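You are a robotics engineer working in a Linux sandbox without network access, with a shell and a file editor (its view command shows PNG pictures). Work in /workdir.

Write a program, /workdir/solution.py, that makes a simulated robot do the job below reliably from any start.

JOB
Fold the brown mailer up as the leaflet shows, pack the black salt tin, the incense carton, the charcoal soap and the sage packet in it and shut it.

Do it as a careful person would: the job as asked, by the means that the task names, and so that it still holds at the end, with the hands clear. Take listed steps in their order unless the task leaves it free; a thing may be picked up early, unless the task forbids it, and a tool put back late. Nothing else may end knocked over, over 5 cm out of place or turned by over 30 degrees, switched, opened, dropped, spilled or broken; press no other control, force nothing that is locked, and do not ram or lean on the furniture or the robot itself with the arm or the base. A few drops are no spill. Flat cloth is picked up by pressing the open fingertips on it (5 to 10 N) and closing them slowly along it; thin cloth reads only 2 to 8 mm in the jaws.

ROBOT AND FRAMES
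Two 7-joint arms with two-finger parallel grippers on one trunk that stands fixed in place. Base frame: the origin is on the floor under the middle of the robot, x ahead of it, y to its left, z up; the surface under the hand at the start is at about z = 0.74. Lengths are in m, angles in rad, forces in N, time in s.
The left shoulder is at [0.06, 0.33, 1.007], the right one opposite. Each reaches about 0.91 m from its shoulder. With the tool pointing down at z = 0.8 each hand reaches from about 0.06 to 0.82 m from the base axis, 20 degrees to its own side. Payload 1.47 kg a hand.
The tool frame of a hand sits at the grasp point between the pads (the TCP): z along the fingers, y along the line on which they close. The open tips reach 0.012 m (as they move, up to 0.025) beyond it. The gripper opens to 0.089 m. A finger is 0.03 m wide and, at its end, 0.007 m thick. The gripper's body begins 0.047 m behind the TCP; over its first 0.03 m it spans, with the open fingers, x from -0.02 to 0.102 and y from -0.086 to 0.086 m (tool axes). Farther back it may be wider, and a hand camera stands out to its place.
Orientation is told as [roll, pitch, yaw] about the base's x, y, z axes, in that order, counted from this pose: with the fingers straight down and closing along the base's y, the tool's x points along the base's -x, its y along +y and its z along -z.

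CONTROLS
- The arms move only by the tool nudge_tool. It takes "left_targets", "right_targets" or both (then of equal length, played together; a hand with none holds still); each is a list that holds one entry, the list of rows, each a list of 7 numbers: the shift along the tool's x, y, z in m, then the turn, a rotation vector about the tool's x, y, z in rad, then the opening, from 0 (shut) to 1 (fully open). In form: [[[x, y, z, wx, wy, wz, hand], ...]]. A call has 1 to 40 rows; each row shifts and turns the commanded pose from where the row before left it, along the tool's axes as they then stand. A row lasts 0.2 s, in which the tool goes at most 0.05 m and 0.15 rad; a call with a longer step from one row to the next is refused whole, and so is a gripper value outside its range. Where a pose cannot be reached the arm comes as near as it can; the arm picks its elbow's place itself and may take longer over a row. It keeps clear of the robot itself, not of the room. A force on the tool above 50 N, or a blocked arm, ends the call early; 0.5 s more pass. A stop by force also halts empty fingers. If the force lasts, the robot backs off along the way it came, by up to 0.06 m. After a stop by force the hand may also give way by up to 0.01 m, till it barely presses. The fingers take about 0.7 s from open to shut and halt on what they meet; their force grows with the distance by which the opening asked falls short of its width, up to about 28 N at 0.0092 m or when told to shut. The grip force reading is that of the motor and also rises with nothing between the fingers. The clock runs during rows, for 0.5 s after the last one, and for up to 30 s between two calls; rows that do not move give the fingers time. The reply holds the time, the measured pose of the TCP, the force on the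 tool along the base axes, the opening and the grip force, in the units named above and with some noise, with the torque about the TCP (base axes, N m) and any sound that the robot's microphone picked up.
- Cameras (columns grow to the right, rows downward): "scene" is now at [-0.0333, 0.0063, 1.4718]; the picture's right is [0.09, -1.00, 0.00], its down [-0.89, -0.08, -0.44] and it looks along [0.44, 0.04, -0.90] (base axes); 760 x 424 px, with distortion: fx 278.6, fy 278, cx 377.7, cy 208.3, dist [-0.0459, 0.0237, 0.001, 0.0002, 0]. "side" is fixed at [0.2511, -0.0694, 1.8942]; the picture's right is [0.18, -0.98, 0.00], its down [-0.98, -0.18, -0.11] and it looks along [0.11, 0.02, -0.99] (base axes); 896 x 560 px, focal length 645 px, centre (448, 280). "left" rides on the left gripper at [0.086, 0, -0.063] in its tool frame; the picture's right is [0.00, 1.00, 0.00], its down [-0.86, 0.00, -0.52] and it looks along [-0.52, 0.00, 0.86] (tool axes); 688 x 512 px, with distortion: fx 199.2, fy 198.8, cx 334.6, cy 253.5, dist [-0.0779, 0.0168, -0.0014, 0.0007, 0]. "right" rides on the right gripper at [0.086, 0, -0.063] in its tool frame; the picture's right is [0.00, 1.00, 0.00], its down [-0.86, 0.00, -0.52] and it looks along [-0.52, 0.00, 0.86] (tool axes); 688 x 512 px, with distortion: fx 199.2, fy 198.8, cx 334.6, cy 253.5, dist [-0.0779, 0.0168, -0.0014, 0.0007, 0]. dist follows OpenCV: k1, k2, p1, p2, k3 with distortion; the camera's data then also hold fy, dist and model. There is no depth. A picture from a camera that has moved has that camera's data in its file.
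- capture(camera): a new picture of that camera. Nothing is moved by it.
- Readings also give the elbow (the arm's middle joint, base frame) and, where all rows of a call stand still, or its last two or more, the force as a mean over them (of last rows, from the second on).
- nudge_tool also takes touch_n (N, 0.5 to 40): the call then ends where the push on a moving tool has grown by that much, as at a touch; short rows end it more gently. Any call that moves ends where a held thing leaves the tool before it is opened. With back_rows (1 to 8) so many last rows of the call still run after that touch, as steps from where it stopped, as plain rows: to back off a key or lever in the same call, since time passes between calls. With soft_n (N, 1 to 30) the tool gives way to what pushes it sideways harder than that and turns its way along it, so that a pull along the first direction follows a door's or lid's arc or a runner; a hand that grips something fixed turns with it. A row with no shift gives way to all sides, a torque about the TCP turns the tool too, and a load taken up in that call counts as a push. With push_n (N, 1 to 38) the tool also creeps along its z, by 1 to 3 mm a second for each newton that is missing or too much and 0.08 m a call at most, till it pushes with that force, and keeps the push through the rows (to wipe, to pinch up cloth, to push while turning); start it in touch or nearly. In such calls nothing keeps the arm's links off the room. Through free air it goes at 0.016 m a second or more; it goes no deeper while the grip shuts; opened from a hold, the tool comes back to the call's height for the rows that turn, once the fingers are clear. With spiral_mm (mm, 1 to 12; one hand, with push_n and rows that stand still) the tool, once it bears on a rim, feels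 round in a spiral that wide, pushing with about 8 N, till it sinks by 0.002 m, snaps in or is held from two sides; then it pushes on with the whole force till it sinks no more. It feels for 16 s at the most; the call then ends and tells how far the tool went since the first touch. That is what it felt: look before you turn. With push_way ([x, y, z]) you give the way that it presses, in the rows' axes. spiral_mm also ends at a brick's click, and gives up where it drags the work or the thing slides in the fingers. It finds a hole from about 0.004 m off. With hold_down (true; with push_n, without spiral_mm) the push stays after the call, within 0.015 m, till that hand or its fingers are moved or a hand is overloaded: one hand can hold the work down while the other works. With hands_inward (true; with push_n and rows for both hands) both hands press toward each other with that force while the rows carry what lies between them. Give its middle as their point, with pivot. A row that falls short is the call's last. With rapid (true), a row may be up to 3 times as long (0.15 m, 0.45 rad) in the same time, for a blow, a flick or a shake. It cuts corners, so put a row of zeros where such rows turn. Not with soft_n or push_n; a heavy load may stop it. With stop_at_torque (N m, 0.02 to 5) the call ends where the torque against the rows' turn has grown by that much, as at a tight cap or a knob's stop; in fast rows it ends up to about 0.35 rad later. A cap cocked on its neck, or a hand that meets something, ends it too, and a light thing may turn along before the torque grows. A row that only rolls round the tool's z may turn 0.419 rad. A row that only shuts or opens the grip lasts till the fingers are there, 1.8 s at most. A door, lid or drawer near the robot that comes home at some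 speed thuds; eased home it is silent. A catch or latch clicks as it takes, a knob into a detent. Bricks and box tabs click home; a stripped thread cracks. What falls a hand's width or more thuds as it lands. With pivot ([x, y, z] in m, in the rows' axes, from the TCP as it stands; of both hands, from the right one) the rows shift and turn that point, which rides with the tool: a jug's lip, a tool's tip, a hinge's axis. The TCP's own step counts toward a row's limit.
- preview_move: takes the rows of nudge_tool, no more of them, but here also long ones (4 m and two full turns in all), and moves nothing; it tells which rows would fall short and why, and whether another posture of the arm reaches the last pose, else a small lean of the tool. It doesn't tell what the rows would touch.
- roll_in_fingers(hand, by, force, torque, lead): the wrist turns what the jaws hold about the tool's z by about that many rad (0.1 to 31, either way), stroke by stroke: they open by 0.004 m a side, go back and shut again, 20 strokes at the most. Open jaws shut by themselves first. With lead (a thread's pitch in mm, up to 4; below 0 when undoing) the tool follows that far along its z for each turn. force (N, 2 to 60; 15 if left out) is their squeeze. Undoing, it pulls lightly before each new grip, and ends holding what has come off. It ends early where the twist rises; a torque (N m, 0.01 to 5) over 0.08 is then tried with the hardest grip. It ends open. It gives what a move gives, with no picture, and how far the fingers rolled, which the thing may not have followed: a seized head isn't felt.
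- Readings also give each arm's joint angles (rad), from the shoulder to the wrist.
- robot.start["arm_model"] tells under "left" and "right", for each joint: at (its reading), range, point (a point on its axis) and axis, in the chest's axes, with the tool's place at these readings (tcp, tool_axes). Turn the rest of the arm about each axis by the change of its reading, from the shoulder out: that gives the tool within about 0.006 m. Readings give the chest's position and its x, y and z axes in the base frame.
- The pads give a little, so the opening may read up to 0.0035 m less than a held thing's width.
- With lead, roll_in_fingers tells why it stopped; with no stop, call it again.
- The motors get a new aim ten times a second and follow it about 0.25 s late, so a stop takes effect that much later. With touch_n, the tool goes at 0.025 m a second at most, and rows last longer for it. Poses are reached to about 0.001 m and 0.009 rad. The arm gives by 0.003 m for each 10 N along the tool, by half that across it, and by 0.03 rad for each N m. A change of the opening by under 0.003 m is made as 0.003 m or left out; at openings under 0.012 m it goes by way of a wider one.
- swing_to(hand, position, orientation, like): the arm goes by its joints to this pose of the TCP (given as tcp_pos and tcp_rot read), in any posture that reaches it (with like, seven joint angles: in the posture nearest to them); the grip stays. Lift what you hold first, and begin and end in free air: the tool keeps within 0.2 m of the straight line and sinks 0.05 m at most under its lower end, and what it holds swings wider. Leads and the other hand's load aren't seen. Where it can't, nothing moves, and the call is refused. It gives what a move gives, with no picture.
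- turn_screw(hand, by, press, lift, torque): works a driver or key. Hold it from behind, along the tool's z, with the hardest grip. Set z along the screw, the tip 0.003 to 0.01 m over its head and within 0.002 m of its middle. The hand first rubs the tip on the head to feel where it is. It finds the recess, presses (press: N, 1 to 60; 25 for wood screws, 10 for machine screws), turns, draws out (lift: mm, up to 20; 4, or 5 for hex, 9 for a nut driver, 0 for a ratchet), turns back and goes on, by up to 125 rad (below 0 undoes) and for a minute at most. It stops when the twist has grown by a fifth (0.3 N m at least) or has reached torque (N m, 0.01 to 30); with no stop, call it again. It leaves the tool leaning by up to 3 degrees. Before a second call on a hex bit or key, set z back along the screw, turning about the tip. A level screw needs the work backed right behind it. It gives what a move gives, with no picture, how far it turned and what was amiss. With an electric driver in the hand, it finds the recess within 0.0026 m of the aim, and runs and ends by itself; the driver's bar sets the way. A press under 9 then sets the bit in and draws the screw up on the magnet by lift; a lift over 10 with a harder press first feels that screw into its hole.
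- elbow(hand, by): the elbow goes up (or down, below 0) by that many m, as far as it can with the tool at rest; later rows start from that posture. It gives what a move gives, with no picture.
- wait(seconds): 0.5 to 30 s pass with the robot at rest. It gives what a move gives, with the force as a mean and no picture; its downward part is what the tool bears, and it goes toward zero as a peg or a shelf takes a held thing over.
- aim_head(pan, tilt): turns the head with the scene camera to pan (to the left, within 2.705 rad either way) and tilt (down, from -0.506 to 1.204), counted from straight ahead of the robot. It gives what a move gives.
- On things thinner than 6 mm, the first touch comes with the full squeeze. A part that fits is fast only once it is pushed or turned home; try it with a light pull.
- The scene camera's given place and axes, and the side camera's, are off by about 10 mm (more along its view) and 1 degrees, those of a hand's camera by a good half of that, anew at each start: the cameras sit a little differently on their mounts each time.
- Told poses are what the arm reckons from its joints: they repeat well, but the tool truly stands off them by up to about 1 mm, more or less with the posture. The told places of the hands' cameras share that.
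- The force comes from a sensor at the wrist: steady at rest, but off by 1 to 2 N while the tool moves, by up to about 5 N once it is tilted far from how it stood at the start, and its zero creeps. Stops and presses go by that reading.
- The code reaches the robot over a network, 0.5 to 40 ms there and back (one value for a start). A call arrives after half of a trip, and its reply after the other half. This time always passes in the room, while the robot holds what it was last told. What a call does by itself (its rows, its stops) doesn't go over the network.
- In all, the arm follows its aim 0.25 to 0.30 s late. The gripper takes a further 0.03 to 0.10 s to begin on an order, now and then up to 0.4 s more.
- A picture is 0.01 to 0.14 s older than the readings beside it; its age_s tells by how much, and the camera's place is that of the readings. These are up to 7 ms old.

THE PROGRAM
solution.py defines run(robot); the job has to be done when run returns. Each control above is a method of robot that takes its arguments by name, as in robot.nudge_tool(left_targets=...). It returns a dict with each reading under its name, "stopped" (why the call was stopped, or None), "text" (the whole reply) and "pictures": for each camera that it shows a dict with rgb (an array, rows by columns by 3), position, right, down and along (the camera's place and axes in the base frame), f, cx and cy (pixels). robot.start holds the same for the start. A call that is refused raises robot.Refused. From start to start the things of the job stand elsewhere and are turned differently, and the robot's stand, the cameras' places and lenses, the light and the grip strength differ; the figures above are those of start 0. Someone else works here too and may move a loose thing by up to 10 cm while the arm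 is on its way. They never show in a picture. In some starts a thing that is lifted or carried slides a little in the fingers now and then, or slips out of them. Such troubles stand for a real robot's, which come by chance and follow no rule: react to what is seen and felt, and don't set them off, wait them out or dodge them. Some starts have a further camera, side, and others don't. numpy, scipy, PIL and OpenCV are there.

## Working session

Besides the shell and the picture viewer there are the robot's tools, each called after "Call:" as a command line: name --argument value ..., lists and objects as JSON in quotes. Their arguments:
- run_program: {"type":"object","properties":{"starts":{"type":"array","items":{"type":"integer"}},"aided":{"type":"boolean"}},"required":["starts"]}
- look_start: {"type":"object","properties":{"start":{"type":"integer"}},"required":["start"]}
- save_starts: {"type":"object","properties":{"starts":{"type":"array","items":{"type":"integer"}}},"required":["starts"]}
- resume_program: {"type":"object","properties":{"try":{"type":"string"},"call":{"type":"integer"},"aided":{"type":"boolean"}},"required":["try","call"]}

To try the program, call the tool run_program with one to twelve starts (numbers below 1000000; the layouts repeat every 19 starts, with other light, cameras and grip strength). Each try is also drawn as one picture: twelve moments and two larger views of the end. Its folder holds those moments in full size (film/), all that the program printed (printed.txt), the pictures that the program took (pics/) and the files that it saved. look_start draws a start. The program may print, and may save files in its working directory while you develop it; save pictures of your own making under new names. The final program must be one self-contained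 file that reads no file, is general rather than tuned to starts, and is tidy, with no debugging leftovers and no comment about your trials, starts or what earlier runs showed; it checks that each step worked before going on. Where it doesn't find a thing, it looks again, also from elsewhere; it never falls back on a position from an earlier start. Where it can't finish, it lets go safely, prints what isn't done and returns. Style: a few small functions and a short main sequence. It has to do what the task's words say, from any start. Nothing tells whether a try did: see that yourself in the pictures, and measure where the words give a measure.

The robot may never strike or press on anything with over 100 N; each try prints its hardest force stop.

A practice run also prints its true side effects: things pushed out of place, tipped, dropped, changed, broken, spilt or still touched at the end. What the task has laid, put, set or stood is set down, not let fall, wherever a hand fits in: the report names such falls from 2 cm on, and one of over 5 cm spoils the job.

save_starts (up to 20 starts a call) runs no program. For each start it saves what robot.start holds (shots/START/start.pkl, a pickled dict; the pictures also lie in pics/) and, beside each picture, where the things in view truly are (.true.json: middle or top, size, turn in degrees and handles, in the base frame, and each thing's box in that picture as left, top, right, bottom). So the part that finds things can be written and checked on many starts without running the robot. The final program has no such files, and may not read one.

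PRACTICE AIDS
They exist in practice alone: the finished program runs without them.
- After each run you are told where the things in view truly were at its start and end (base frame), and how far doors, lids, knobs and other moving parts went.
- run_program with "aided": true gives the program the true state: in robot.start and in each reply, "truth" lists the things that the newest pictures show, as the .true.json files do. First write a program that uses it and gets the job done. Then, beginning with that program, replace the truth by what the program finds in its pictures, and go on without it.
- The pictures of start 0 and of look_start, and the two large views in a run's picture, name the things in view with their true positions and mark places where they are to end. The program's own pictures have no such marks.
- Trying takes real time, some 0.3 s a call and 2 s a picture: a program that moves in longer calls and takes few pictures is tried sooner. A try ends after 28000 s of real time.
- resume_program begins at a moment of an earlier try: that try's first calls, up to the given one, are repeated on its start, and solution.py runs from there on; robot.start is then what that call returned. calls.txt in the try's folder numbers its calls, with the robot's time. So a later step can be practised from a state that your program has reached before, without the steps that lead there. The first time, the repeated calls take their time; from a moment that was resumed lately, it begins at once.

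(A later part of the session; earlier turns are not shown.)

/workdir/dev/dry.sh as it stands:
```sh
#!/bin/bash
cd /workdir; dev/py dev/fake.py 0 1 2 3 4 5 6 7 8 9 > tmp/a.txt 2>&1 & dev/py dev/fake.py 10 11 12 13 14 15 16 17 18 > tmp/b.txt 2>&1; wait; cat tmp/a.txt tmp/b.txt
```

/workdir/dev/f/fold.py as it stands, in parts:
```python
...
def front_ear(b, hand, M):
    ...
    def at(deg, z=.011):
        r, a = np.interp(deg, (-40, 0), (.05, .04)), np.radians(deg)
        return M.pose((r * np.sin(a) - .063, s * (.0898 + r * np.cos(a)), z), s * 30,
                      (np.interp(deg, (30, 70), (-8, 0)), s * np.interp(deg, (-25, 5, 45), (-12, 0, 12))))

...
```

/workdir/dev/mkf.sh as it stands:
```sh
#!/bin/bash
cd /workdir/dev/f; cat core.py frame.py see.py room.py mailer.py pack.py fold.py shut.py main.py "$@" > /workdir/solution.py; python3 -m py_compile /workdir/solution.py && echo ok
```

```bash
cd /workdir; cat dev/f/mailer.py dev/f/room.py dev/f/pack.py
```

```text
class Mailer(Frame):
    """The mailer as last seen: its origin is under the middle of its floor, u points to the lid, v to the left."""

    def __init__(self, b, place):
        super().__init__(place)
        self.b, self.angles = b, {}

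    def look(self, expected=()):
        """Take a picture with each hand and bring the place up to date, given the creases' expected angles."""
        self.angles.update(expected)
        views = [self.b.view(h) for h in HANDS]
        starts = self.place, search_mailer(views, self.angles, self.place, vec(.1, .1, 32))
        near, far = (fit_mailer(views, start, self.angles, list(self.angles)) for start in starts)
        self.place = (far if far[0] > 1.3 * near[0] else near)[1]
        return views

    def measure(self, name, expected):
        """Look whether a crease rests at about the expected angle; returns that angle or the one found."""
        before, views = self.place, self.look({name: expected})
        if abs(crease_angle(views, self.place, self.angles, name) - expected) > 9:
            self.place = before
            self.look({name: crease_angle(views, before, self.angles, name)})
        return self.angles[name]

    def covers(self, place, margin=0.):
        return (np.abs(np.subtract(place, self.place) @ self.R)[:2] < vec(.0563, .0932) + margin).all()


def survey(b, higher=0.):
    """Pictures of the whole table from both hands, each turned four ways."""
    views = []
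    for hand in HANDS:
        b.rise(hand, TABLE + .38)
    for x, y, z, yaw in ((.36, .22, .39, 15), (.38, .25, .36, 90), (.36, .22, .29, 180), (.34, .18, .27, 270)):
        for hand in HANDS:
            b.swing(hand, Frame((0, 0, 0)).pose((x, SIDE[hand] * y, z + higher), SIDE[hand] * yaw, (0, 0), FULL))
        views += [b.view(h) for h in HANDS]
    return views


def calibrate(b, views):
    """Find the flat blank, and from its known shape how the cameras sit on the hands."""
    place = search_mailer(views[:2], {}, vec(.45, 0, 0), vec(.24, .4, 176))
    return fit_mailer(views, place, {}, mounts=list(b.mount.values()), spans=(12, 8, 4, 2, 2))[1]


def home(b, hand, M, yaw=None, over=.12):
    """Take a hand up and out to its own side, open it and set its posture afresh."""
    b.rise(hand, TABLE + over)
    p, R, gap = M.pose((-.03, SIDE[hand] * .26, .2), OUT[hand] if yaw is None else yaw, (0, 0), FULL)
    if abs(b.now[hand + '_joint angles'][6]) > 2:
        b.travel(hand, [b.here(hand, (0, 0, max(0, p[2] - b.aim[hand][0][2])), gap)])
    else:
        Q = b.aim[hand][1]
        b.travel(hand, [(p, turned(np.cross(Q[:, 2], R[:, 2])) @ Q, gap)])
    b.swing(hand, (p, R, gap))


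def slide(b, spots, path, force=9):
    """Press on the blank with both hands and take it along a path."""
    def poses(places, z):
        return {h: [Frame((*placed(spots[h], p), 0)).pose((0, 0, z[h]), OUT[h]) for p in places] for h in HANDS}

    b.go(poses(path[:1], dict.fromkeys(HANDS, .17)))
    for hand in HANDS:
        b.swing(hand, b.here(hand))
    b.go(poses(path[:1], dict.fromkeys(HANDS, .02)))
    b.go(poses(path[:1], dict.fromkeys(HANDS, -.005)), touch_n=3)
    z = {h: Frame(path[0]).tip(b.pose(h), 0)[2] for h in HANDS}
    for _ in range(3):
        z = {h: z[h] - (force - b.force(h)[2]) * .0004 for h in HANDS}
        b.go(poses(path[[0] * 3], z))
    b.go(poses(path, z), step=.005, touch_n=15)
    b.go(poses(path[-1:], dict.fromkeys(HANDS, .17)))


def make_room(b, M, room):
    """Slide the blank to where it can be folded, and first put aside what lies in the way."""
    work = Frame(work_place(room))
    for _ in range(14):
        for hand in HANDS:
            home(b, hand, work)
        M.look()
        off = np.hypot(*(M.place - work.place)[:2]) > .01 or abs((M.place[2] + 180) % 360 - 180) > 3
        path = slide_path(room, M.place, work.place) if off else M.place[None]
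        busy = np.vstack([placed(BLANK, p) for p in path] + [placed(BESIDE, path[-1])])
        in_the_way = [g for g in room.goods if apart(g.place, busy) < .06]
        if in_the_way:
            park(b, M, room, in_the_way[0], busy)
        elif off:
            spots, path = stroke(room, path)
            if len(path) < 2:
                break
            slide(b, spots, path)
            M.place = path[-1]
        else:
            return
    raise Stuck('there is no room to fold the mailer')


class Good:
    """One of the things to be packed: its shape and colour, how it is held and where it goes."""

    def __init__(self, name, outline, colour, width, spot, ahead, lean):
        self.name, self.outline, self.colour, self.width = name, outline, colour, width
        self.spot, self.ahead, self.lean = spot, ahead, lean
        self.round, self.place = len(outline) > 4, None


HIGH = .019         # height of all four things
DISC = [(.0245 * np.cos(a), -.0245 * np.sin(a)) for a in np.arange(24) * np.pi / 12]
DESK, STAND = (.58, 1.23), (.193, .42)      # sizes of the table and of the leaflet's foot


def goods():
    """In the order of packing. The jaws close along each outline's second axis; colours are relative to the table's."""
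    return [Good('incense carton', block(.066, .036), (-.12, -.39, -.1), .036, (.016, .031), .012, -8),
            Good('charcoal soap', block(.06, .038), (.12, .12, .09), .038, (.018, -.031), .012, -9),
            Good('sage packet', block(.03, .072), (-.09, 0, -.21), .072, (-.031, 0), 0, 0),
            Good('black salt tin', DISC, (-.58, -.65, -.77), .049, (.016, 0), 0, -15)]


def apart(points, others):
    """Distance from each point to the nearest of the others, seen from above."""
    return cKDTree(np.reshape(others, (-1, np.shape(others)[-1]))[:, :2]).query(np.array(points)[..., :2])[0]


BODY = vec(*[(x, s * y, z) for s in (1, -1) for x, y, z in (        # corners of a hand and its camera, in tool axes
    (.105, .022, -.056), (.018, .086, -.045), (-.018, .086, -.045), (.037, .05, -.077), (-.058, .02, -.077), (-.04, .05, -.077))])
BLANK = edges((0, 0, 0), {})[0][::3]
BESIDE = np.mgrid[-.05:.131:.02, -.32:.321:.02].T.reshape(-1, 2)    # where the hands work low down beside the mailer


class Room:
    """The table, the walls round it, the leaflet's stand and the things to be packed."""

    def __init__(self, views, blank):
        self.goods = goods()
        top = Map(views, (.5, 0), (.45, .85), TABLE, .005)
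        self.desk = top.match(block(*DESK), [0])[1]
        self.front = self.desk[0] - DESK[0] / 2
        warm = np.clip((top.colour[..., 0] - top.colour[..., 2]) / .1, 0, 1) * (apart(top.grid, placed(BLANK, blank)) > .055)
        on_desk = (np.abs(top.grid[..., :2] - self.desk[:2]) < np.subtract(DESK, STAND) / 2 + .02).all(-1)
        self.stand = top.match(block(*STAND), range(-30, 31, 2), warm, on_desk)[1] - (.01, -.007, 0)

    def free(self, points):
        """How far points keep from the walls and the leaflet, which leans back."""
        h = points[..., 2] - TABLE if points.shape[-1] > 2 else 0
        u, v = np.moveaxis((points[..., :2] - self.stand[:2]) @ rot('z', self.stand[2])[:2, :2], -1, 0)
        leaflet = np.maximum(np.maximum(.5 * h - u - STAND[0] / 2, np.abs(v) - STAND[1] / 2), h - .28)
        return np.minimum(leaflet, np.minimum(self.front + DESK[0] - points[..., 0], DESK[1] / 2 - np.abs(points[..., 1] - self.desk[1])))

    def find(self, good, views, centre=None, half=.15, z=TABLE + HIGH):
        """Look for a thing's top on the whole table or round a spot; its place, or None."""
        centre, half = (self.desk, np.divide(DESK, 2)) if centre is None else (centre, (half, half))
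        top = Map(views, centre, half, z, .0025)
        score, place = top.match(good.outline, [0] if good.round else range(0, 180, 10), top.like(good.colour) ** 2, self.free(top.grid) > .02)
        if score < .1:
            return None
        top = Map(views, place, (.06, .06), z, .0007)
        return tuple(top.match(good.outline, [0] if good.round else place[2] + np.arange(-8, 9, 2), None, apart(top.grid, [place]) < .008)[1])

    def seek(self, good, views):
        place = self.find(good, views)
        if place is None:
            raise Stuck(f'the {good.name} is not to be seen')
        return place


def arm_length(hand, points):
    return apart(points, [(.06, SIDE[hand] * .33)])


def work_place(room):
    """Where the mailer is best folded: square to the robot, in easy reach, with room for the hands all round."""
    def fault(place):
        sides = room.free(placed([(u, v) for u in (-.05, .09) for v in np.arange(-.3, .41, .05)], place)).min()
        near, far = arm_length('left', placed([(-.095, .128), (.3, .025)], place))
        lacks = .02 - sides, .035 - room.free(placed(BLANK, place)).min(), far - .71, (.28 - near) * .3
        return np.maximum(0, lacks).sum() + .02 * np.hypot(2 * (place[0] - .4), place[1] - .04)

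    return min((vec(room.front + x, y, 0) for x in np.arange(.14, .205, .01) for y in np.arange(.04, .2, .01)), key=fault)


def slide_path(room, start, end):
    """Places through which the flat blank can slide, bowed aside as far as the leaflet and the walls demand."""
    end = end + (0, 0, 360 * np.round((start[2] - end[2]) / 360))
    t = np.linspace(0, 1, 25)[:, None]
    bow = np.minimum(1, 4 * np.minimum(t, 1 - t))

    def fault(path):
        points = np.array([placed(BLANK[::2], p) for p in path])
        free, over = room.free(points).min(1), room.front - points[..., 0].min(1)
        return (np.maximum(0, min(.02, free[0]) - free).sum() + np.maximum(0, over - max(.05, over[0])).sum() * .3
                + .02 * np.linalg.norm(np.diff(path[:, :2], axis=0), axis=1).sum())

    return min((start + (end - start) * t + bow * (x, y, 0) for x in np.arange(-4, 4) * .025 for y in np.arange(-2, 7) * .025), key=fault)


PRESS = [(-.09, .05), (-.09, -.05), (.175, 0), (.255, 0), (0, .195), (0, -.195), (0, .125), (0, -.125)]


def stroke(room, path):
    """Two spots on the blank for the left and the right hand, and how much of the path they can take it along."""
    def usable(hand, spot):
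        at = np.array([placed(spot, p) for p in path])
        p, R, _ = Frame((0, 0, 0)).pose((0, 0, 0), OUT[hand])
        body = (p + BODY * (1, .6, 1) @ R.T) + np.pad(at, ((0, 0), (0, 1)))[:, None]
        return ((at[:, 0] > room.front + .03) & (room.free(body).min(1) > .025) & (np.abs(arm_length(hand, at) - .47) < .21)
                & (SIDE[hand] * at[:, 1] > -.12)), at

    options = []
    for a, c in permutations(PRESS, 2):
        (left, p), (right, q) = usable('left', a), usable('right', c)
        span = np.linalg.norm(p[0] - q[0])
        good = left & right & (p[:, 1] - q[:, 1] > .16) & (np.abs(path[:, 2] - path[0, 2]) < 50) & (span > .24)
        options.append((np.cumprod(good).sum(), span, a, c))
    count, _, a, c = max(options)
    return {'left': a, 'right': c}, path[:count]


def parking(room, good, busy):
    """The nearest free spot for a thing that lies in the way, and the hand that reaches both."""
    spots = np.mgrid[room.front + .05:.7:.01, -.55:.55:.01].T.reshape(-1, 2)
    others, options = [g.place for g in room.goods if g is not good], []
    for hand in HANDS:
        lacks = [3 * (.08 - apart(spots, busy)), .11 - apart(spots, others), .14 - room.free(spots), np.abs(arm_length(hand, spots) - .48) - .15,
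                 -.05 - SIDE[hand] * spots[:, 1], -.05 - SIDE[hand] * good.place[1], arm_length(hand, good.place) - .68]
        fault = sum(np.maximum(0, lack) for lack in lacks) + .02 * apart(spots, [good.place])
        options.append((fault.min(), hand, spots[fault.argmin()]))
    return min(options)[1:]


GRIP = .011         # height of the fingertips over the foot of a thing that they hold
CARRY = .043        # and over the table while they carry it


class Slipped(Exception):
    """The thing has left the fingers."""


def grip_pose(good, place, z, gap):
    return Frame(place).pose((-good.ahead, 0, z), 0, (good.lean, 0), gap)


def best_grip(b, M, room, good, hand, spots=()):
    """The thing's place with the yaw at which the hand is freest, there and at any further spots."""
    others = [placed(along(g.outline, .01)[0], g.place) for g in room.goods if g is not good and g.place is not None] or [(0, 0)]
    mailer = edges(M.place, M.angles)[0]
    mailer = cKDTree(mailer * (mailer[:, 2:] > TABLE + .01))

    def fault(yaw):
        total = .005 * abs((SIDE[hand] * yaw + 140) % 360 - 180) / 180
        for spot in (good.place, *spots):
            p, R, gap = grip_pose(good, (*spot[:2], yaw + b.arm[hand].swept(good.place, spot)), GRIP, min(good.width + .03, FULL))
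            tips = p + vec(*[(x, y, .02) for x in (-.015, 0, .015) for y in (-gap / 2 - .006, gap / 2 + .006)]) @ R.T
            body = np.vstack([tips, p + BODY @ R.T])
            lacks = .025 - room.free(body).min(), .03 - mailer.query(body)[0].min(), .015 - apart(tips, np.vstack(others)).min()
            total += np.maximum(0, lacks).sum() + b.arm[hand].solve(p, R)[1]
        return total

    return vec(*good.place[:2], min(good.place[2] + np.arange(0, 360, 20 if good.round else 180), key=fault))


def hover(b, M, room, good, hand, spots):
    """Bring the open hand right over a thing, wherever it lies now; returns the place of the grip."""
    for _ in range(6):
        place = best_grip(b, M, room, good, hand, spots)
        b.rise(hand, TABLE + .21)
        b.swing(hand, grip_pose(good, place, .2, FULL))
        views = [b.view(hand)]
        b.move(hand, [grip_pose(good, place, .09, FULL)], touch_n=10)
        good.place = room.find(good, [b.view(hand)], place) or room.find(good, views, place) or room.seek(good, survey(b, .05))
        turn = 0 if good.round else (good.place[2] - place[2] + 90) % 180 - 90
        if np.hypot(*np.subtract(good.place, place)[:2]) < .015 and abs(turn) < 12:
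            return vec(*good.place[:2], place[2] + turn)
    raise Stuck(f'the {good.name} is out of reach')


def pick(b, M, room, good, hand, spots=()):
    """Grip a thing gently; returns the place of the grip."""
    wide = min(good.width + .03, FULL)
    for _ in range(5):
        place = hover(b, M, room, good, hand, spots)
        b.move(hand, [grip_pose(good, place, .04, wide)])
        if b.move(hand, [grip_pose(good, place, GRIP, wide)], touch_n=6):
            continue
        b.move(hand, [b.here(hand, gap=good.width + .004)])
        for squeeze in (.003, .006):
            b.move(hand, [b.here(hand, gap=good.width - squeeze)] * 6)
            if b.now[hand + '_gripper_force'] > (12 if good.round else 3):
                break
        if b.holds(hand) and abs(b.now[hand + '_opening'] - good.width) < .005:
            b.carrying = hand
            return place
        b.move(hand, [b.here(hand, gap=wide)] * 3)
    raise Stuck(f'the {good.name} could not be picked up')


def carry(b, good, hand, way, **options):
    """Move with a thing in the fingers, and keep track of where it is."""
    (b.move if options else b.travel)(hand, way, **{'step': .02, **options})
    p, R = b.pose(hand)
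    good.place = (*(p - R[:, 0] * good.ahead)[:2], np.degrees(np.arctan2(-R[0, 1], R[1, 1])))
    if not b.holds(hand):
        b.carrying = None
        raise Slipped


def set_down(b, good, hand, place, floor=0.):
    """Lower a held thing till it stands, let go and rise."""
    carry(b, good, hand, [grip_pose(good, place, floor + CARRY, b.gap[hand])], touch_n=8)
    carry(b, good, hand, [grip_pose(good, place, floor + GRIP - .001, b.gap[hand])], step=.002, touch_n=4)
    b.carrying = None
    b.move(hand, [b.here(hand, gap=good.width + .005)] * 4)
    b.move(hand, [grip_pose(good, place, z, good.width + .005) for z in (.035, .09)], step=.01)


def park(b, M, room, good, busy):
    """Put a thing that lies in the way aside."""
    hand, spot = parking(room, good, busy)
    place = pick(b, M, room, good, hand, [spot])
    spot = (*spot, place[2] + b.arm[hand].swept(place, spot))
    with suppress(Slipped):
        carry(b, good, hand, [grip_pose(good, p, CARRY, b.gap[hand]) for p in (place, spot)])
        set_down(b, good, hand, spot)
        return
    hover(b, M, room, good, hand, ())


def bring(b, M, good, hand, place):
    """Carry a thing low over the table to the side of the box, turn it square and lift it over the wall."""
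    s, gap = SIDE[hand], b.gap[hand]
    gate = M.pose((-.025, s * .235, CARRY + .005), s * 30, (good.lean, 0), gap)
    carry(b, good, hand, [grip_pose(good, place, CARRY, gap), (gate[0], rot('z', b.arm[hand].swept(place, gate[0])) @ b.aim[hand][1], gap)])
    b.swing(hand, gate)
    carry(b, good, hand, [b.here(hand)])
    carry(b, good, hand, [M.pose((-.03, s * .16, .09), s * 15, (good.lean, 0), gap), M.pose((-.025, s * .08, .09), 0, (good.lean, 0), gap),
                          grip_pose(good, M.spot(good.spot), .09, gap)])


def spread(b, hand, M):
    """Push the carton and the soap apart by opening the fingers between them, to make room for the tin."""
    def at(z, gap):
        return M.pose((.016, 0, z), 0, (-14, 0), gap)

    b.move(hand, [at(.05, 0)] * 4)
    if not b.move(hand, [at(.013, 0)], touch_n=6):
        b.move(hand, [at(.013, g) for g in (*np.arange(.004, .063, .004), .062, .062, .062, .055)])
    b.move(hand, [at(.09, b.gap[hand])], step=.01)


def fell_inside(b, M, room, good, hand):
    """After a slip: whether the thing has come down in the box."""
    b.rise(hand, TABLE + .16)
    seen = room.find(good, M.look(), good.place, .1)
    return M.covers(seen) if seen else M.covers(good.place, .02)


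def pack(b, M, room, good):
    """Put a thing on its spot in the box."""
    for _ in range(5):
        hand = 'left' if good.place[1] > M.place[1] else 'right'
        place, inside = pick(b, M, room, good, hand), True
        try:
            bring(b, M, good, hand, place)
            M.look()
            set_down(b, good, hand, M.spot(good.spot), BOARD)
            if 'soap' in good.name:
                spread(b, hand, M)
        except Slipped:
            inside = fell_inside(b, M, room, good, hand)
        home(b, hand, M, SIDE[hand] * 40)
        if inside:
            good.place = None
            return
    raise Stuck(f'the {good.name} could not be packed')
```

```bash
cd /workdir; cat dev/f/see.py dev/f/shut.py dev/f/hook.py
```

```text
TABLE = .74         # height of the table top
BOARD = .003        # thickness of the mailer's board


def mirrored(half):
    return half + [(u, -v) for u, v in half[::-1]]


# The blank, laid flat: for each panel the one it hangs on, a point and the direction of that crease, and its outline.
PANELS = {
    'floor': (None, None, None, mirrored([(-.0563, .0932), (.0563, .0932)])),
    'front': ('floor', (-.0563, 0), (0, 1), mirrored([(-.111, .003), (-.1195, .01), (-.1195, .0898), (-.0563, .0898)])),
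    'back': ('floor', (.0563, 0), (0, -1), mirrored([(.0563, .0898), (.1195, .0898)])),
    'lid': ('back', (.1195, 0), (0, -1), mirrored([(.1195, .082), (.229, .082)])),
    'tuck': ('lid', (.229, 0), (0, -1), mirrored([(.229, .077), (.269, .077), (.28, .072), (.2855, .061)]))}
for side, s in SIDE.items():
    for name, parent, outline in (
            ('wall', 'floor', [(-.058, .0932), (-.058, .1564), (.058, .1564), (.058, .0932)]),
            ('rim', side + ' wall', [(-.054, .1564), (-.054, .1631), (.054, .1631), (.054, .1564)]),
            ('lining', side + ' rim', [(-.054, .1631), (-.0505, .225), (.0505, .225), (.054, .1631)]),
            ('front ear', 'front', [(-.1163, .0898), (-.1163, .12), (-.1, .1423), (-.06, .1423), (-.06, .0898)]),
            ('back ear', 'back', [(.06, .0898), (.06, .1423), (.1, .1423), (.1163, .12), (.1163, .0898)]),
            ('wing', 'lid', [(.1215, .082), (.127, .101), (.137, .114), (.153, .127), (.169, .136), (.204, .136), (.2215, .082)])):
        PANELS[f'{side} {name}'] = (parent, (0, s * outline[0][1]), (s, 0), [(u, s * v) for u, v in outline[::s]])


def along(outline, step):
    """Points along a clockwise outline, and the outward direction at each."""
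    points, outward = [], []
    for a, b in zip(np.array(outline), np.roll(outline, -1, 0)):
        n = int(max(1, np.linalg.norm(b - a) / step))
        points += [(*(a + (b - a) * (i + .5) / n), 0) for i in range(n)]
        outward += [vec(a[1] - b[1], b[0] - a[0], 0) / np.linalg.norm(b - a)] * n
    return np.array(points), np.array(outward)


EDGES = {name: along(panel[3], .005) for name, panel in PANELS.items()}


def panels(place, angles):
    """Axes and origin of each panel, with the floor at place (x, y, yaw) and the creases folded by these angles."""
    out = {'floor': (rot('z', place[2]), vec(*place[:2], TABLE + BOARD / 2))}
    for name, (parent, point, axis, _) in list(PANELS.items())[1:]:
        (R, t), Q, point = out[parent], turned(np.radians(angles.get(name, 0)) * vec(*axis, 0)), vec(*point, 0)
        out[name] = R @ Q, t + R @ (point - Q @ point)
    return out


def edges(place, angles):
    """Points on all panels' edges, with the outward direction and the panel's normal at each."""
    parts = [(EDGES[n][0] @ R.T + t, EDGES[n][1] @ R.T, np.tile(R[:, 2], (len(EDGES[n][0]), 1))) for n, (R, t) in panels(place, angles).items()]
    return [np.vstack(p) for p in zip(*parts)]


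class View:
    """A picture from a hand's camera. Its mounting error (shift and turn) is shared by all its views."""

    def __init__(self, picture, mount):
        self.mount, self.position = mount, np.array(picture['position'])
        self.axes = np.array([picture[k] for k in ('right', 'down', 'along')])
        self.focal, self.centre = vec(picture['f'], picture.get('fy', picture['f'])), vec(picture['cx'], picture['cy'])
        self.dist = picture.get('dist', [0] * 5)
        self.rgb = cv2.GaussianBlur(picture['rgb'].astype(np.float32), (0, 0), .6)
        red, _, blue = cv2.split(self.rgb)
        self.brown, self.shade = (red - blue) / (red + blue + 40), np.log(self.rgb + 20)
        table = self.sample(self.shade, self.project(np.mgrid[.3:.7:20j, -.5:.5:50j, TABLE:1].T.reshape(1, -1, 3)))[0]
        table = table[table[:, 1] > 4.5]
        if len(table):
            self.shade -= np.median(table[np.argsort(table[:, 0] - table[:, 2])[:len(table) // 2 + 1]], 0)

    def project(self, points):
        X = ((points - self.position) @ self.axes.T - self.mount[:3]) @ turned(self.mount[3:])
        x, y = (X[..., i] / np.maximum(X[..., 2], .01) for i in (0, 1))
        (k1, k2, p1, p2, k3), r = self.dist, x * x + y * y
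        bent = np.stack([x * k + 2 * p1 * x * y + p2 * (r + 2 * x * x), y * k + p1 * (r + 2 * y * y) + 2 * p2 * x * y], -1)
        return np.clip(bent * self.focal + self.centre, -2000, 2000)

    def sample(self, image, pixels):
        """The image's values at these pixels; NaN beyond its border."""
        grid = pixels.reshape(-1, pixels.shape[-2], 2).astype(np.float32)
        out = cv2.remap(image, grid, None, cv2.INTER_LINEAR, borderValue=[np.nan] * 4)
        return out.reshape(pixels.shape[:-1] + image.shape[2:])

    def across(self, points, outward, normal):
        """Pixels of edge points, and the outward direction across the edge in the picture."""
        at = self.project(points)
        run = self.project(points + np.cross(normal, outward) * 1e-4) - at
        way = run[..., ::-1] * (1, -1) / (np.linalg.norm(run, axis=-1, keepdims=True) + 1e-12)
        return at, way * np.sign(((self.project(points + outward * 1e-4) - at) * way).sum(-1, keepdims=True))

    def outline(self, place, angles, span):
        """Match the mailer's outline with the brown in the picture: which edge points, on which face, lie where."""
        points, outward, normal = edges(place, angles)
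        at, way = self.across(points, outward, normal)
        face = np.sign(((self.project(points + normal * 1e-4) - at) * way).sum(1, keepdims=True)) * BOARD / 2
        cover = np.zeros_like(self.brown)
        for part in np.split(at, np.cumsum([len(e[0]) for e in EDGES.values()])[:-1]):
            cv2.fillConvexPoly(cover, cv2.convexHull(np.round(part * 16).astype(np.int32)), 1, shift=4)
        at, steps = self.project(points + normal * face), np.arange(-span - 1.5, span + 1.6, .5)
        line = at[:, None] + way[:, None] * steps[:, None]
        brown = self.sample(self.brown, line)
        fall = np.nan_to_num(brown[:, :-4] - brown[:, 4:])
        best = fall[:, 1:-1].argmax(1) + 1
        a, b, c = (fall[np.arange(len(at)), best + i] for i in (-1, 0, 1))
        offset = steps[best + 2] + .25 * (c - a) / np.maximum(2 * b - a - c, 1e-6)
        good = (b > .06) & (b >= np.maximum(a, c)) & (self.sample(cover, line)[:, steps >= 2].max(1) == 0)
        return good, face[good], (at + way * offset[:, None])[good], way[good]

    @cached_property
    def grain(self):
        """Direction (doubled) and strength of the edges on and round the brown parts of the picture."""
        down, right = np.gradient(self.shade, axis=(0, 1))
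        slope, near = right + 1j * down, cv2.dilate((self.brown > .15).astype(np.uint8), np.ones((3, 3)))
        edge = (slope ** 2).sum(-1) / ((np.abs(slope) ** 2).sum(-1) + .1 ** 2) * near
        return np.dstack([edge.real, edge.imag]).astype(np.float32)

    def panel_score(self, frames, name):
        """How well the picture shows those of a panel's free edges that no other panel hides."""
        (R, t), (flat, outward), (hinge, axis) = frames[name], EDGES[name], PANELS[name][1:3]
        points, outward = flat @ R.T + t, outward @ R.T
        seen = np.abs((flat[:, :2] - hinge) @ axis[::-1]) > .012
        for other, (Q, origin) in frames.items():
            p, eye = (points - origin) @ Q, (self.position - origin) @ Q
            k = p[:, 2:] / (p[:, 2:] - eye[2] + 1e-12)
            seen &= (k[:, 0] < .01) | (k[:, 0] > 1) | ((((p + (eye - p) * k)[:, None] - EDGES[other][0]) * EDGES[other][1]).sum(-1).max(1) > 0)
        at, way = self.across(points, outward, R[:, 2])
        length = np.linalg.norm(self.project(points + np.cross(R[:, 2], outward) * .005) - at, axis=1)
        grain = np.nan_to_num(self.sample(self.grain, at[:, None] + way[:, None] * np.arange(-2, 3)[:, None])) @ (1, 1j)
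        return (((grain * (way @ (1, -1j))[:, None] ** 2).real.max(1) - .25) * np.minimum(length, 5))[seen].sum()


def fit_mailer(views, place, angles, loose=(), mounts=(), spans=(10, 5, 3, 2)):
    """Bring the model's outline onto the pictures, freeing the place, the loose angles and the given camera mounts.

    Returns how many points of the outline fit, and the place."""
    angles, count = dict(angles), len(loose)
    first = np.r_[place, [angles[n] for n in loose], np.ravel(mounts)]
    scale = np.r_[.03, .03, 15, [.8] * count, [.02, .02, .02, .04, .04, .04] * len(mounts)]

    def misses(x, matches, slack):
        state = first + x * scale
        angles.update(zip(loose, state[3:]))
        for mount, value in zip(mounts, state[3 + count:].reshape(-1, 6)):
            mount[:] = value
        points, _, normal = edges(state[:3], angles)
        miss = np.concatenate([((v.project(points[good] + normal[good] * face) - at) * way).sum(1)
                               for v, (good, face, at, way) in zip(views, matches)])
        return np.r_[x, np.sign(miss) * slack * np.sqrt(np.log1p((miss / slack) ** 2))]

    x = np.zeros(len(first))
    for span in spans:
        matches = [v.outline((first + x * scale)[:3], angles, span) for v in views]
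        x = least_squares(misses, x, args=(matches, span / 4), max_nfev=10).x
        miss = misses(x, matches, span)[len(x):]
    return (np.abs(miss) < 1).sum(), (first + x * scale)[:3]


def crease_angle(views, place, angles, name):
    """The angle of a crease at which the panels that hang on it match the pictures' edges best."""
    def hanging(top):
        return [top] + [low for n, panel in PANELS.items() if panel[0] == top for low in hanging(n)]

    def score(angle):
        frames = panels(place, {**angles, name: angle})
        return sum(view.panel_score(frames, n) for view in views for n in hanging(name))

    return max(range(-9, 112, 3), key=score)


def search_mailer(views, angles, place, spread):
    """Rough place of the mailer within this spread (x, y, yaw): where brown lies inside its edges and none outside."""
    points, outward, _ = (part[::7] for part in edges((0, 0, 0), angles))
    for step in (vec(.02, .02, 8), vec(.005, .005, 2)):
        xs, ys, yaws = (np.arange(c - h, c + h + d / 2, d) for c, h, d in zip(place, spread, step))
        shifts, best = np.stack(np.meshgrid(xs, ys, [0]), -1).reshape(-1, 1, 3), -np.inf
        probes = np.vstack([points - outward * step[0] * .8, points + outward * step[0] * .8])
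        for yaw in yaws:
            brown = np.array([v.sample(v.brown, v.project(probes @ rot('z', yaw).T + shifts)) for v in views])
            score = np.nan_to_num(np.clip(brown / .1 - 1, 0, 1), nan=.5).sum(0) @ np.repeat([1, -.6], len(points))
            if score.max() > best:
                best, place = score.max(), vec(*shifts[score.argmax(), 0, :2], yaw)
        spread = step
    return place


def block(long, wide):
    return mirrored([(-long / 2, wide / 2), (long / 2, wide / 2)])


def placed(points, place):
    return np.array(points)[..., :2] @ rot('z', place[2])[:2, :2].T + place[:2]


class Map:
    """What the views show of a level patch, seen from straight above: its edges and its colour."""

    def __init__(self, views, centre, half, z, cell):
        axes = [np.arange(c - h, c + h, cell) for c, h in zip(centre, half)]
        self.cell, self.grid = cell, np.stack(np.meshgrid(*axes, [z], indexing='ij'), -1)[:, :, 0]
        shades = np.array([view.sample(view.shade, view.project(self.grid)) for view in views])
        slope = (np.gradient(shades, axis=1) + 1j * np.gradient(shades, axis=2)) * (1 / cell)
        edges = (slope ** 2).sum(-1) * (1 / ((np.abs(slope) ** 2).sum(-1) + 30 ** 2))
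        self.edges = np.nansum(edges, 0) / np.maximum(np.isfinite(edges).sum(0), 1)
        self.colour = np.ma.median(np.ma.masked_invalid(shades), 0).filled(0)

    def like(self, colour):
        """How near each spot comes to this colour, from 0 to 1; brightness counts less, as things may glare."""
        off = cv2.GaussianBlur(self.colour, (0, 0), .005 / self.cell) - colour
        light = off.mean(-1)
        return 1 / (1 + ((off - light[..., None]) ** 2).sum(-1) / .12 ** 2 + (light / .4) ** 2)

    def match(self, outline, yaws, tint=None, allowed=1):
        """Score and place (x, y, yaw) at which an outline fits best the edges and, if given, a map of its tint."""
        def total(image, kernel):
            return cv2.filter2D(image.astype(np.float32), -1, kernel.astype(np.float32), borderType=cv2.BORDER_CONSTANT)

        size, best = int(np.linalg.norm(outline, axis=1).max() / self.cell) + 3, (-1, None)
        for yaw in yaws:
            area = np.zeros((2 * size + 1,) * 2, np.float32)
            corners = placed(outline, vec(0, 0, yaw)) / self.cell + size
            cv2.fillPoly(area, [np.round(corners[:, ::-1] * 16).astype(np.int32)], 1, shift=4)
            du, dv = np.gradient(cv2.GaussianBlur(area, (0, 0), .7))
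            rim = (du + 1j * dv) ** 2 / (du ** 2 + dv ** 2).sum()
            score = (total(self.edges.real, rim.real) + total(self.edges.imag, rim.imag)) * allowed
            if tint is not None:
                score *= total(tint, area / area.sum())
            if score.max() > best[0]:
                best = score.max(), vec(*self.grid.reshape(-1, 3)[score.argmax(), :2], yaw)
        return best


def hold_wall(b, hand, M):
    def at(z):
        return M.pose((-.03, SIDE[hand] * .09, z), SIDE[hand] * 5, (-8, 0))

    home(b, hand, M, SIDE[hand] * 40)
    b.move(hand, [at(.12)])
    b.settle(hand, at(.08))
    b.hold_down(hand, 35)
    M.look()


def fold_wing(b, hand, M):
    """Push a wing of the upright lid round so far that it springs back to about square."""
    s, last = SIDE[hand], 134 if M.angles[hand + ' wing'] < 45 else 142

    def at(deg, z=.122):
        a, r = np.radians(deg), np.interp(deg, (0, 60), (.045, .042))
        give = np.interp(deg, (-30, 0, 30, 90, 150), (0, .008, .008, 0, -.007))
        return M.pose((.0563 - give - r * np.sin(a), s * (.082 + r * np.cos(a)), z), OUT[hand], (np.interp(deg, (20, 130), (0, -18)), s * 45))

    hold_wall(b, OTHER[hand], M)
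    b.swing(hand, at(-40, .22))
    b.settle(hand, at(-40))
    b.move(hand, [at(t) for t in np.arange(-40, 45, 8)], step=.012)
    if b.move(hand, [at(t) for t in [*np.linspace(45, last, 14), *[last] * 12, *np.linspace(last, 45, 10)]], step=.012, touch_n=16):
        raise Stuck(f'the {hand} wing is caught')
    b.move(hand, [at(45, .2)])
    for hand in HANDS:
        home(b, hand, M)


def tuck_pose(M, lid, tuck, press=.002):
    """The pose that holds the lid and its tuck flap at these angles: on the flap's edge at first, then on its face."""
    def on_flap(down, out):
        a, c = np.radians(lid), np.radians(lid + tuck)
        return vec(.0563 - .1095 * np.sin(a) - down * np.sin(c) + out * np.cos(c), .0647 + .1095 * np.cos(a) + down * np.cos(c) + out * np.sin(c))

    lean = np.interp(lid + tuck, (100, 150), (0, -10))
    if lid + tuck <= 90:
        u, z = on_flap(.056, .0015) + (.0017, -press)
    else:
        u, z = on_flap(.04, .0015 - press) + .0143 * vec(-np.cos(np.radians(lean)), np.sin(np.radians(lean)))
    return M.pose((u, 0, z), 0, (lean, 0), .03)


def back_stop(b, M):
    """Set the left fingertips behind the box, so that it can't be pushed away."""
    def at(u, v, z):
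        return M.pose((u, v, z), 175, (30, 22))

    b.swing('left', at(.09, .22, .15))
    b.move('left', [at(.095, .17, .05)])
    b.settle('left', at(.09, 0, .035))
    b.move('left', [at(.071, 0, .035)], step=.01)
    return [at(.09, 0, .035), at(.095, .17, .05), at(.09, .22, .15)]


def lead_lid(b, M, way):
    """Take the lid and its tuck flap through these pairs of angles, then draw the fingers back."""
    poses = [tuck_pose(M, *angles) for p, q in zip(way, way[1:]) for angles in np.linspace(p, q, 10)]
    b.move('right', poses, step=.008, touch_n=25)
    b.move('right', [b.here('right', M.R @ vec(-.012, 0, .002))], step=.003)


def tuck_in(b, M):
    """Crease the tuck flap and the lid, and lead the flap's tip in behind the front wall."""
    b.swing('right', M.pose((-.03, -.2, .27), -20, (0, 0), .03))
    b.settle('right', tuck_pose(M, 1, 10, -.02))
    b.move('right', [tuck_pose(M, 1, 10, -.005)])
    b.touch('right', (0, 0, -.012), 4)
    way = [(1, 10), (3, 75), (50, 78), (70, 73), (85, 56), (50, 84), (52, 104)]
    for more in (0, 2, 4, 6):
        lead_lid(b, M, way + [(56, 110 + more), (62, 111 + more), (68, 108 + more)])
        M.angles['tuck'] = 100
        if M.measure('lid', 68) > 60:
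            return
        way = [(M.angles['lid'], M.measure('tuck', 60))]
        b.move('right', [M.pose((-.13, 0, .1), 0, (-10, 0), .03), tuck_pose(M, *way[0], -.015)], touch_n=10)
    raise Stuck('the tuck flap does not go in')


def press_lid(b, hand, M):
    """Press the lid home and take both hands away."""
    b.move(hand, [M.pose((-.085, 0, .14), 0, (-10, 0), .03), M.pose((-.03, 0, .14), 0, (0, 0), .03)])
    b.move(hand, [M.pose((-.035, 0, z), 0, (0, 0), .03) for z in (.1, .061)], touch_n=12)
    b.robot.wait(seconds=3)
    home(b, hand, M, SIDE[hand] * 40, over=.17)
    M.angles['tuck'] = 90


def shut(b, M):
    """Wings in, tuck flap in, lid down."""
    for hand in HANDS:
        fold(b, hand, M, fold_wing, hand + ' wing', 87, 78)
    way_out = back_stop(b, M)
    M.look()
    tuck_in(b, M)
    fold(b, 'right', M, press_lid, 'lid', 90, 84)
    b.move('left', way_out)
    home(b, 'left', M)

import json, time, pickle, sys
np.set_printoptions(suppress=True, precision=3, linewidth=200)
_log = open('log.txt', 'w'); _shots = open('shots.pk', 'wb'); _calls = open('calls.pk', 'wb')
def print(*a):
    _log.write(' '.join(str(x) for x in a) + '\n'); _log.flush()
TH, STATE = {}, {'n': 0, 'shots': 0, 'step': ''}
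def _who():
    f, out = sys._getframe(2), []
    while f and f.f_code.co_name != 'run':
        if f.f_code.co_name[0] not in '_<' and f.f_code.co_name not in ('go', 'move', 'view', 'look', 'call', 'fold', 'fold_up', 'get_ready', 'measure'): out.append(f.f_code.co_name)
        f = f.f_back
    return '/'.join(out[::-1][-3:])
def _name(n): return {'front wall': 'front', 'back wall': 'back', 'tuck flap': 'tuck'}.get(n, n).replace('outer wall', 'wall').replace('wall top', 'rim').replace('inner wall', 'lining').replace('lid wing', 'wing')
class Loud:
    def __init__(self, robot): self.robot, self.start, self.Refused = robot, robot.start, robot.Refused
    def __getattr__(self, name):
        def call(**k):
            STATE['n'] += 1
            r = getattr(self.robot, name)(**k)
            if name == 'capture':
                p = dict(r['pictures'][k['camera']]); rgb = p.pop('rgb'); T = {t['name']: t for t in r.get('truth') or []}; TH.update(T); STATE.setdefault('fresh', {}).update(T)
                pickle.dump(dict(tag=_who(), hand=k['camera'], pic=p, png=cv2.imencode('.png', rgb)[1], truth=r.get('truth'), n=STATE['n'], now=STATE.get('now'),
                                 mount=STATE['b'].mount.get(k['camera'], np.zeros(6)).copy()), _shots); _shots.flush(); STATE['shots'] += 1
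            elif 'chest axes' in r['text']:
                STATE['now'] = {k: v for k, v in r.items() if k.startswith(('left', 'right', 'time'))}
                pickle.dump(dict(n=STATE['n'], who=_who(), call=name, args=k, **STATE['now']), _calls); _calls.flush()
                for e in r['text'].split('chest axes')[1].split('\n')[1:]:
                    if not e.startswith(('head pan', 'stops so', 'hardest press')) and 'held thing left' not in e * (not STATE['b'].carrying) and 'changed by as much' not in e and not ('touch_n' in k and 'touch' in e and 'touch' in _who()) and 'push_n' not in k or 'click' in e:
                        print('  #%d %s: %s' % (STATE['n'], _who(), e[:150]))
            return r
        return call
_init = Hands.__init__
def _hands(self, robot):
    STATE['b'] = self; _init(self, Loud(robot))
Hands.__init__ = _hands
_go = Hands.go
def _loud_go(self, *a, **k):
    r = _go(self, *a, **k)
    for h in HANDS:
        if h in a[0] and 'rise' not in _who() and 'settle' not in _who():
            e = 1000 * (self.pose(h)[0] - self.aim[h][0])
            if np.abs(e).max() > 6 and np.abs(self.force(h)).max() < 3: print('  SHORT', STATE['n'], _who(), h, self.pose(h)[0], np.round(e, 1), self.now[h + '_joint angles'])
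    return r
Hands.go = _loud_go
def true_state(T):
    A = {_name(n[13:]): t['now'] for n, t in T.items() if 'now' in t}; m = T.get('brown mailer')
    return m and vec(*m['centre'][:2], (m['yaw'] + 270) % 360 - 180), A
def _short(n): return ''.join(w[0] for w in n.split()) if ' ' in n and n.split()[1] != 'wing' else n[0] + 'g' if ' ' in n else n
CHEAT = False; SIDECAM = True
_look = Mailer.look
def _loud_look(self, *a, **k):
    STATE['fresh'] = {}; before = (self.place.copy(), dict(self.angles)); r = _look(self, *a, **k); n = STATE['n']
    if TH and SIDECAM:
        for cam in ('side', 'scene'):
            if cam in self.b.robot.start['pictures'] or cam == 'scene' and 'brown mailer' not in STATE['fresh']:
                self.b.robot.capture(camera=cam); break
    p, A = true_state(STATE['fresh'])
    pickle.dump(dict(look=n, who=_who(), before=before, args=a, place=self.place.copy(), angles=dict(self.angles), true=(p, A), mount={h: m.copy() for h, m in self.b.mount.items()},
        wide={h: self.b.arm[h].wide for h in HANDS}, room='room' in STATE and (STATE['room'].desk, STATE['room'].stand, [g.place for g in STATE['room'].goods])), _calls); _calls.flush()
    e = None if p is None else (self.place - p + (0, 0, 180)) % (1e9, 1e9, 360) - (0, 0, 180) if 0 else np.r_[(self.place - p)[:2] * 1e3, (self.place[2] - p[2] + 180) % 360 - 180]
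    changed = [k for k in sorted(A) if abs(A[k] - SEEN.get(k, 0)) > 2.5]; SEEN.update({k: A[k] for k in changed})
    print(n, _who(), self.place if e is None else 'e' + str(np.round(e, 1)), ' '.join('%s=%.0f/%.0f' % (_short(k), A[k], self.angles.get(k, 0)) for k in changed))
    for g in STATE['room'].goods if 'room' in STATE else []:
        t = STATE['fresh'].get(g.name)
        if t and g.place is not None and t['centre'][2] > .78: print('    held', g.name, np.round((np.array(t['centre']) - (*g.place[:2], .8285)) * 1e3, 1), t.get('tilt'))
    if CHEAT:
        if e is not None and (np.abs(e[:2]).max() > 2.5 or abs(e[2]) > 1.3): self.place = p; print('    cheat')
        self.angles.update({k: v for k, v in A.items() if k in self.angles or abs(v) > 2})
    return r
Mailer.look = _loud_look
_find = Room.find
def _loud_find(self, good, *a, **k):
    r = _find(self, good, *a, **k); t = TH.get(good.name)
    if t and r is not None:
        print(STATE['n'], 'find', good.name, 'e', np.round(np.r_[(np.array(r[:2]) - t['centre'][:2]) * 1e3, 0 if good.round else (r[2] - t['yaw'] + (0 if 'sage' in good.name else 90)) % 180 - 90], 1))
    else: print(STATE['n'], 'find', good.name, r)
    return r
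Room.find = _loud_find
def _noted(name):
    f = globals()[name]
    def _w(*a, **k):
        r = f(*a, **k); b = STATE['b']
        if name == 'calibrate': p = true_state(TH)[0]; print(STATE['n'], 'calibrate', r, p is not None and np.round((r - p) * (1e3, 1e3, 1), 1), [np.round(m * (1e3, 1e3, 1e3, 57, 57, 57), 1) for m in b.mount.values()])
        if name == 'pick': print(STATE['n'], 'pick', a[3].name, a[4], r, b.now[a[4] + '_opening'], b.now[a[4] + '_gripper_force'])
        if name == 'crease_angle': print(STATE['n'], 'crease', a[3], r)
        if name == 'fell_inside': print(STATE['n'], 'inside', a[3].name, r)
        if name == 'slide': print(STATE['n'], 'slide', a[1], a[2][0], a[2][-1])
        if name == 'pry_once' and not r: print(STATE['n'], 'pry slipped')
        if name == 'work_place': print('work', r, 'desk', a[0].desk, 'stand', a[0].stand)
        return r
    globals()[name] = _w
for _n in ('fell_inside', 'crease_angle', 'calibrate', 'pick', 'slide', 'pry_once', 'work_place'): _noted(_n)
OLD = {}; SEEN = {}
def ang(b, tag='', cams=('side',)):
    STATE['fresh'] = {}
    for c in cams:
        b.robot.capture(camera=c if c in b.robot.start['pictures'] or c in HANDS else 'scene')
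    p, A = true_state(STATE['fresh'])
    for w, e in (('back', 1), ('front', -1)):
        for s in HANDS:
            t = STATE['fresh'].get('brown mailer %s %s ear' % (s, w))
            if t and w not in A and abs(t['axis'][2]) > .01:
                a = np.array(t['axis']) * np.sign(t['axis'][2]); A[w] = np.degrees(np.arctan2(a[2], a[0] * e))
    print(STATE['n'], tag, '' if p is None or np.abs((p - OLD.get(0, 0)) / (1, 1, 1000)).max() < .0015 else OLD.update({0: p}) or p, ' '.join('%s=%.1f' % (_short(k), A[k]) for k in sorted(A) if abs(A[k] - OLD.get(k, 0)) > .5)); OLD.update(A)
    return p, A
def resume(robot):
    b = Hands(robot); S = RESUME; STATE['n'] = S['n']
    for h in HANDS: b.mount[h][:] = S['mount'][h]; b.arm[h].wide = S['wide'][h]
    M = Mailer(b, S['place']); M.angles = dict(S['angles']); room = None
    if S.get('room'):
        room = Room.__new__(Room); room.desk, room.stand = map(np.array, S['room'][:2]); room.front = room.desk[0] - DESK[0] / 2; room.goods = goods(); STATE['room'] = room
        for g, p in zip(room.goods, S['room'][2]): g.place = None if p is None else np.array(p)
    return b, M, room
_rinit = Room.__init__
def _room(self, *a): STATE['room'] = self; _rinit(self, *a)
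Room.__init__ = _room
```

```bash
cd /workdir; sed -i 's/s \* np.interp(deg, (-25, 5, 45), (-12, 0, 12))/s * np.interp(deg, (0, 45), (0, 12))/' dev/f/fold.py; sed -i 's/for _ in range(14):/for _ in range(20):/' dev/f/mailer.py; grep -n "np.interp(deg, (0, 45), (0, 12))" dev/f/fold.py; dev/dry.sh 2>&1 | tail -30; dev/mkf.sh hook.py
```

```text
110:                      (np.interp(deg, (30, 70), (-8, 0)), s * np.interp(deg, (0, 45), (0, 12))))
0 [0.39 0.13] 0.20 t 796 n 463 room[survey:r]=5 j4[front_wall:l]=100 j4[front_ear:l]=22 room[back_ear:r]=7 j7[roll_in:l]=102
1 [0.43 0.1 ] 0.30 t 793 n 463 
2 [0.39 0.04] 0.20 t 816 n 479 
3 [0.39 0.03] 0.20 t 792 n 463 
4 [0.43 0.08] 0.30 t 799 n 466 
5 [0.39 0.07] 0.20 t 809 n 479 
6 [0.39 0.04] 0.20 t 760 n 447 j4[pack/pick:r]=77 j4[bring/carry:r]=82
7 [0.43 0.11] 0.30 t 788 n 463 
8 [0.37 0.04] 0.20 t 793 n 463 j7[front_wall:l]=91 j4[bring/carry:l]=91 j4[pack/bring:l]=75
9 [0.39 0.04] 0.20 t 786 n 463 
10 [0.39 0.04] 0.25 t 866 n 503 tuck[front_wall/home:l]=-266 elbow[back_ear:l]=17 elbow[back_ear/home:l]=18
11 [0.43 0.11] 0.30 t 817 n 479 
12 [0.43 0.11] 0.30 t 815 n 479 
13 [0.4  0.07] 0.25 t 809 n 479 
14 [0.39 0.04] 0.20 t 832 n 485 elbow[survey:l]=11 elbow[set_down/carry:l]=15 tuck[front_wall/home:l]=-388 elbow[back_ear:l]=13 elbow[back_ear/home:l]=14 elbow[pack/pick:l]=15
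15 [0.39 0.05] 0.25 t 836 n 495 j4[bring/carry:l]=107
16 [0.43 0.11] 0.30 t 841 n 493 
17 [0.39 0.05] 0.25 t 785 n 463 
18 [0.39 0.04] 0.25 t 838 n 493 
ok
```

```bash
cd /workdir; cat dev/dry.sh; cat dev/dry.py | head -120
```

```text
#!/bin/bash
cd /workdir; dev/py dev/fake.py 0 1 2 3 4 5 6 7 8 9 > tmp/a.txt 2>&1 & dev/py dev/fake.py 10 11 12 13 14 15 16 17 18 > tmp/b.txt 2>&1; wait; cat tmp/a.txt tmp/b.txtcat: dev/dry.py: No such file or directory
```

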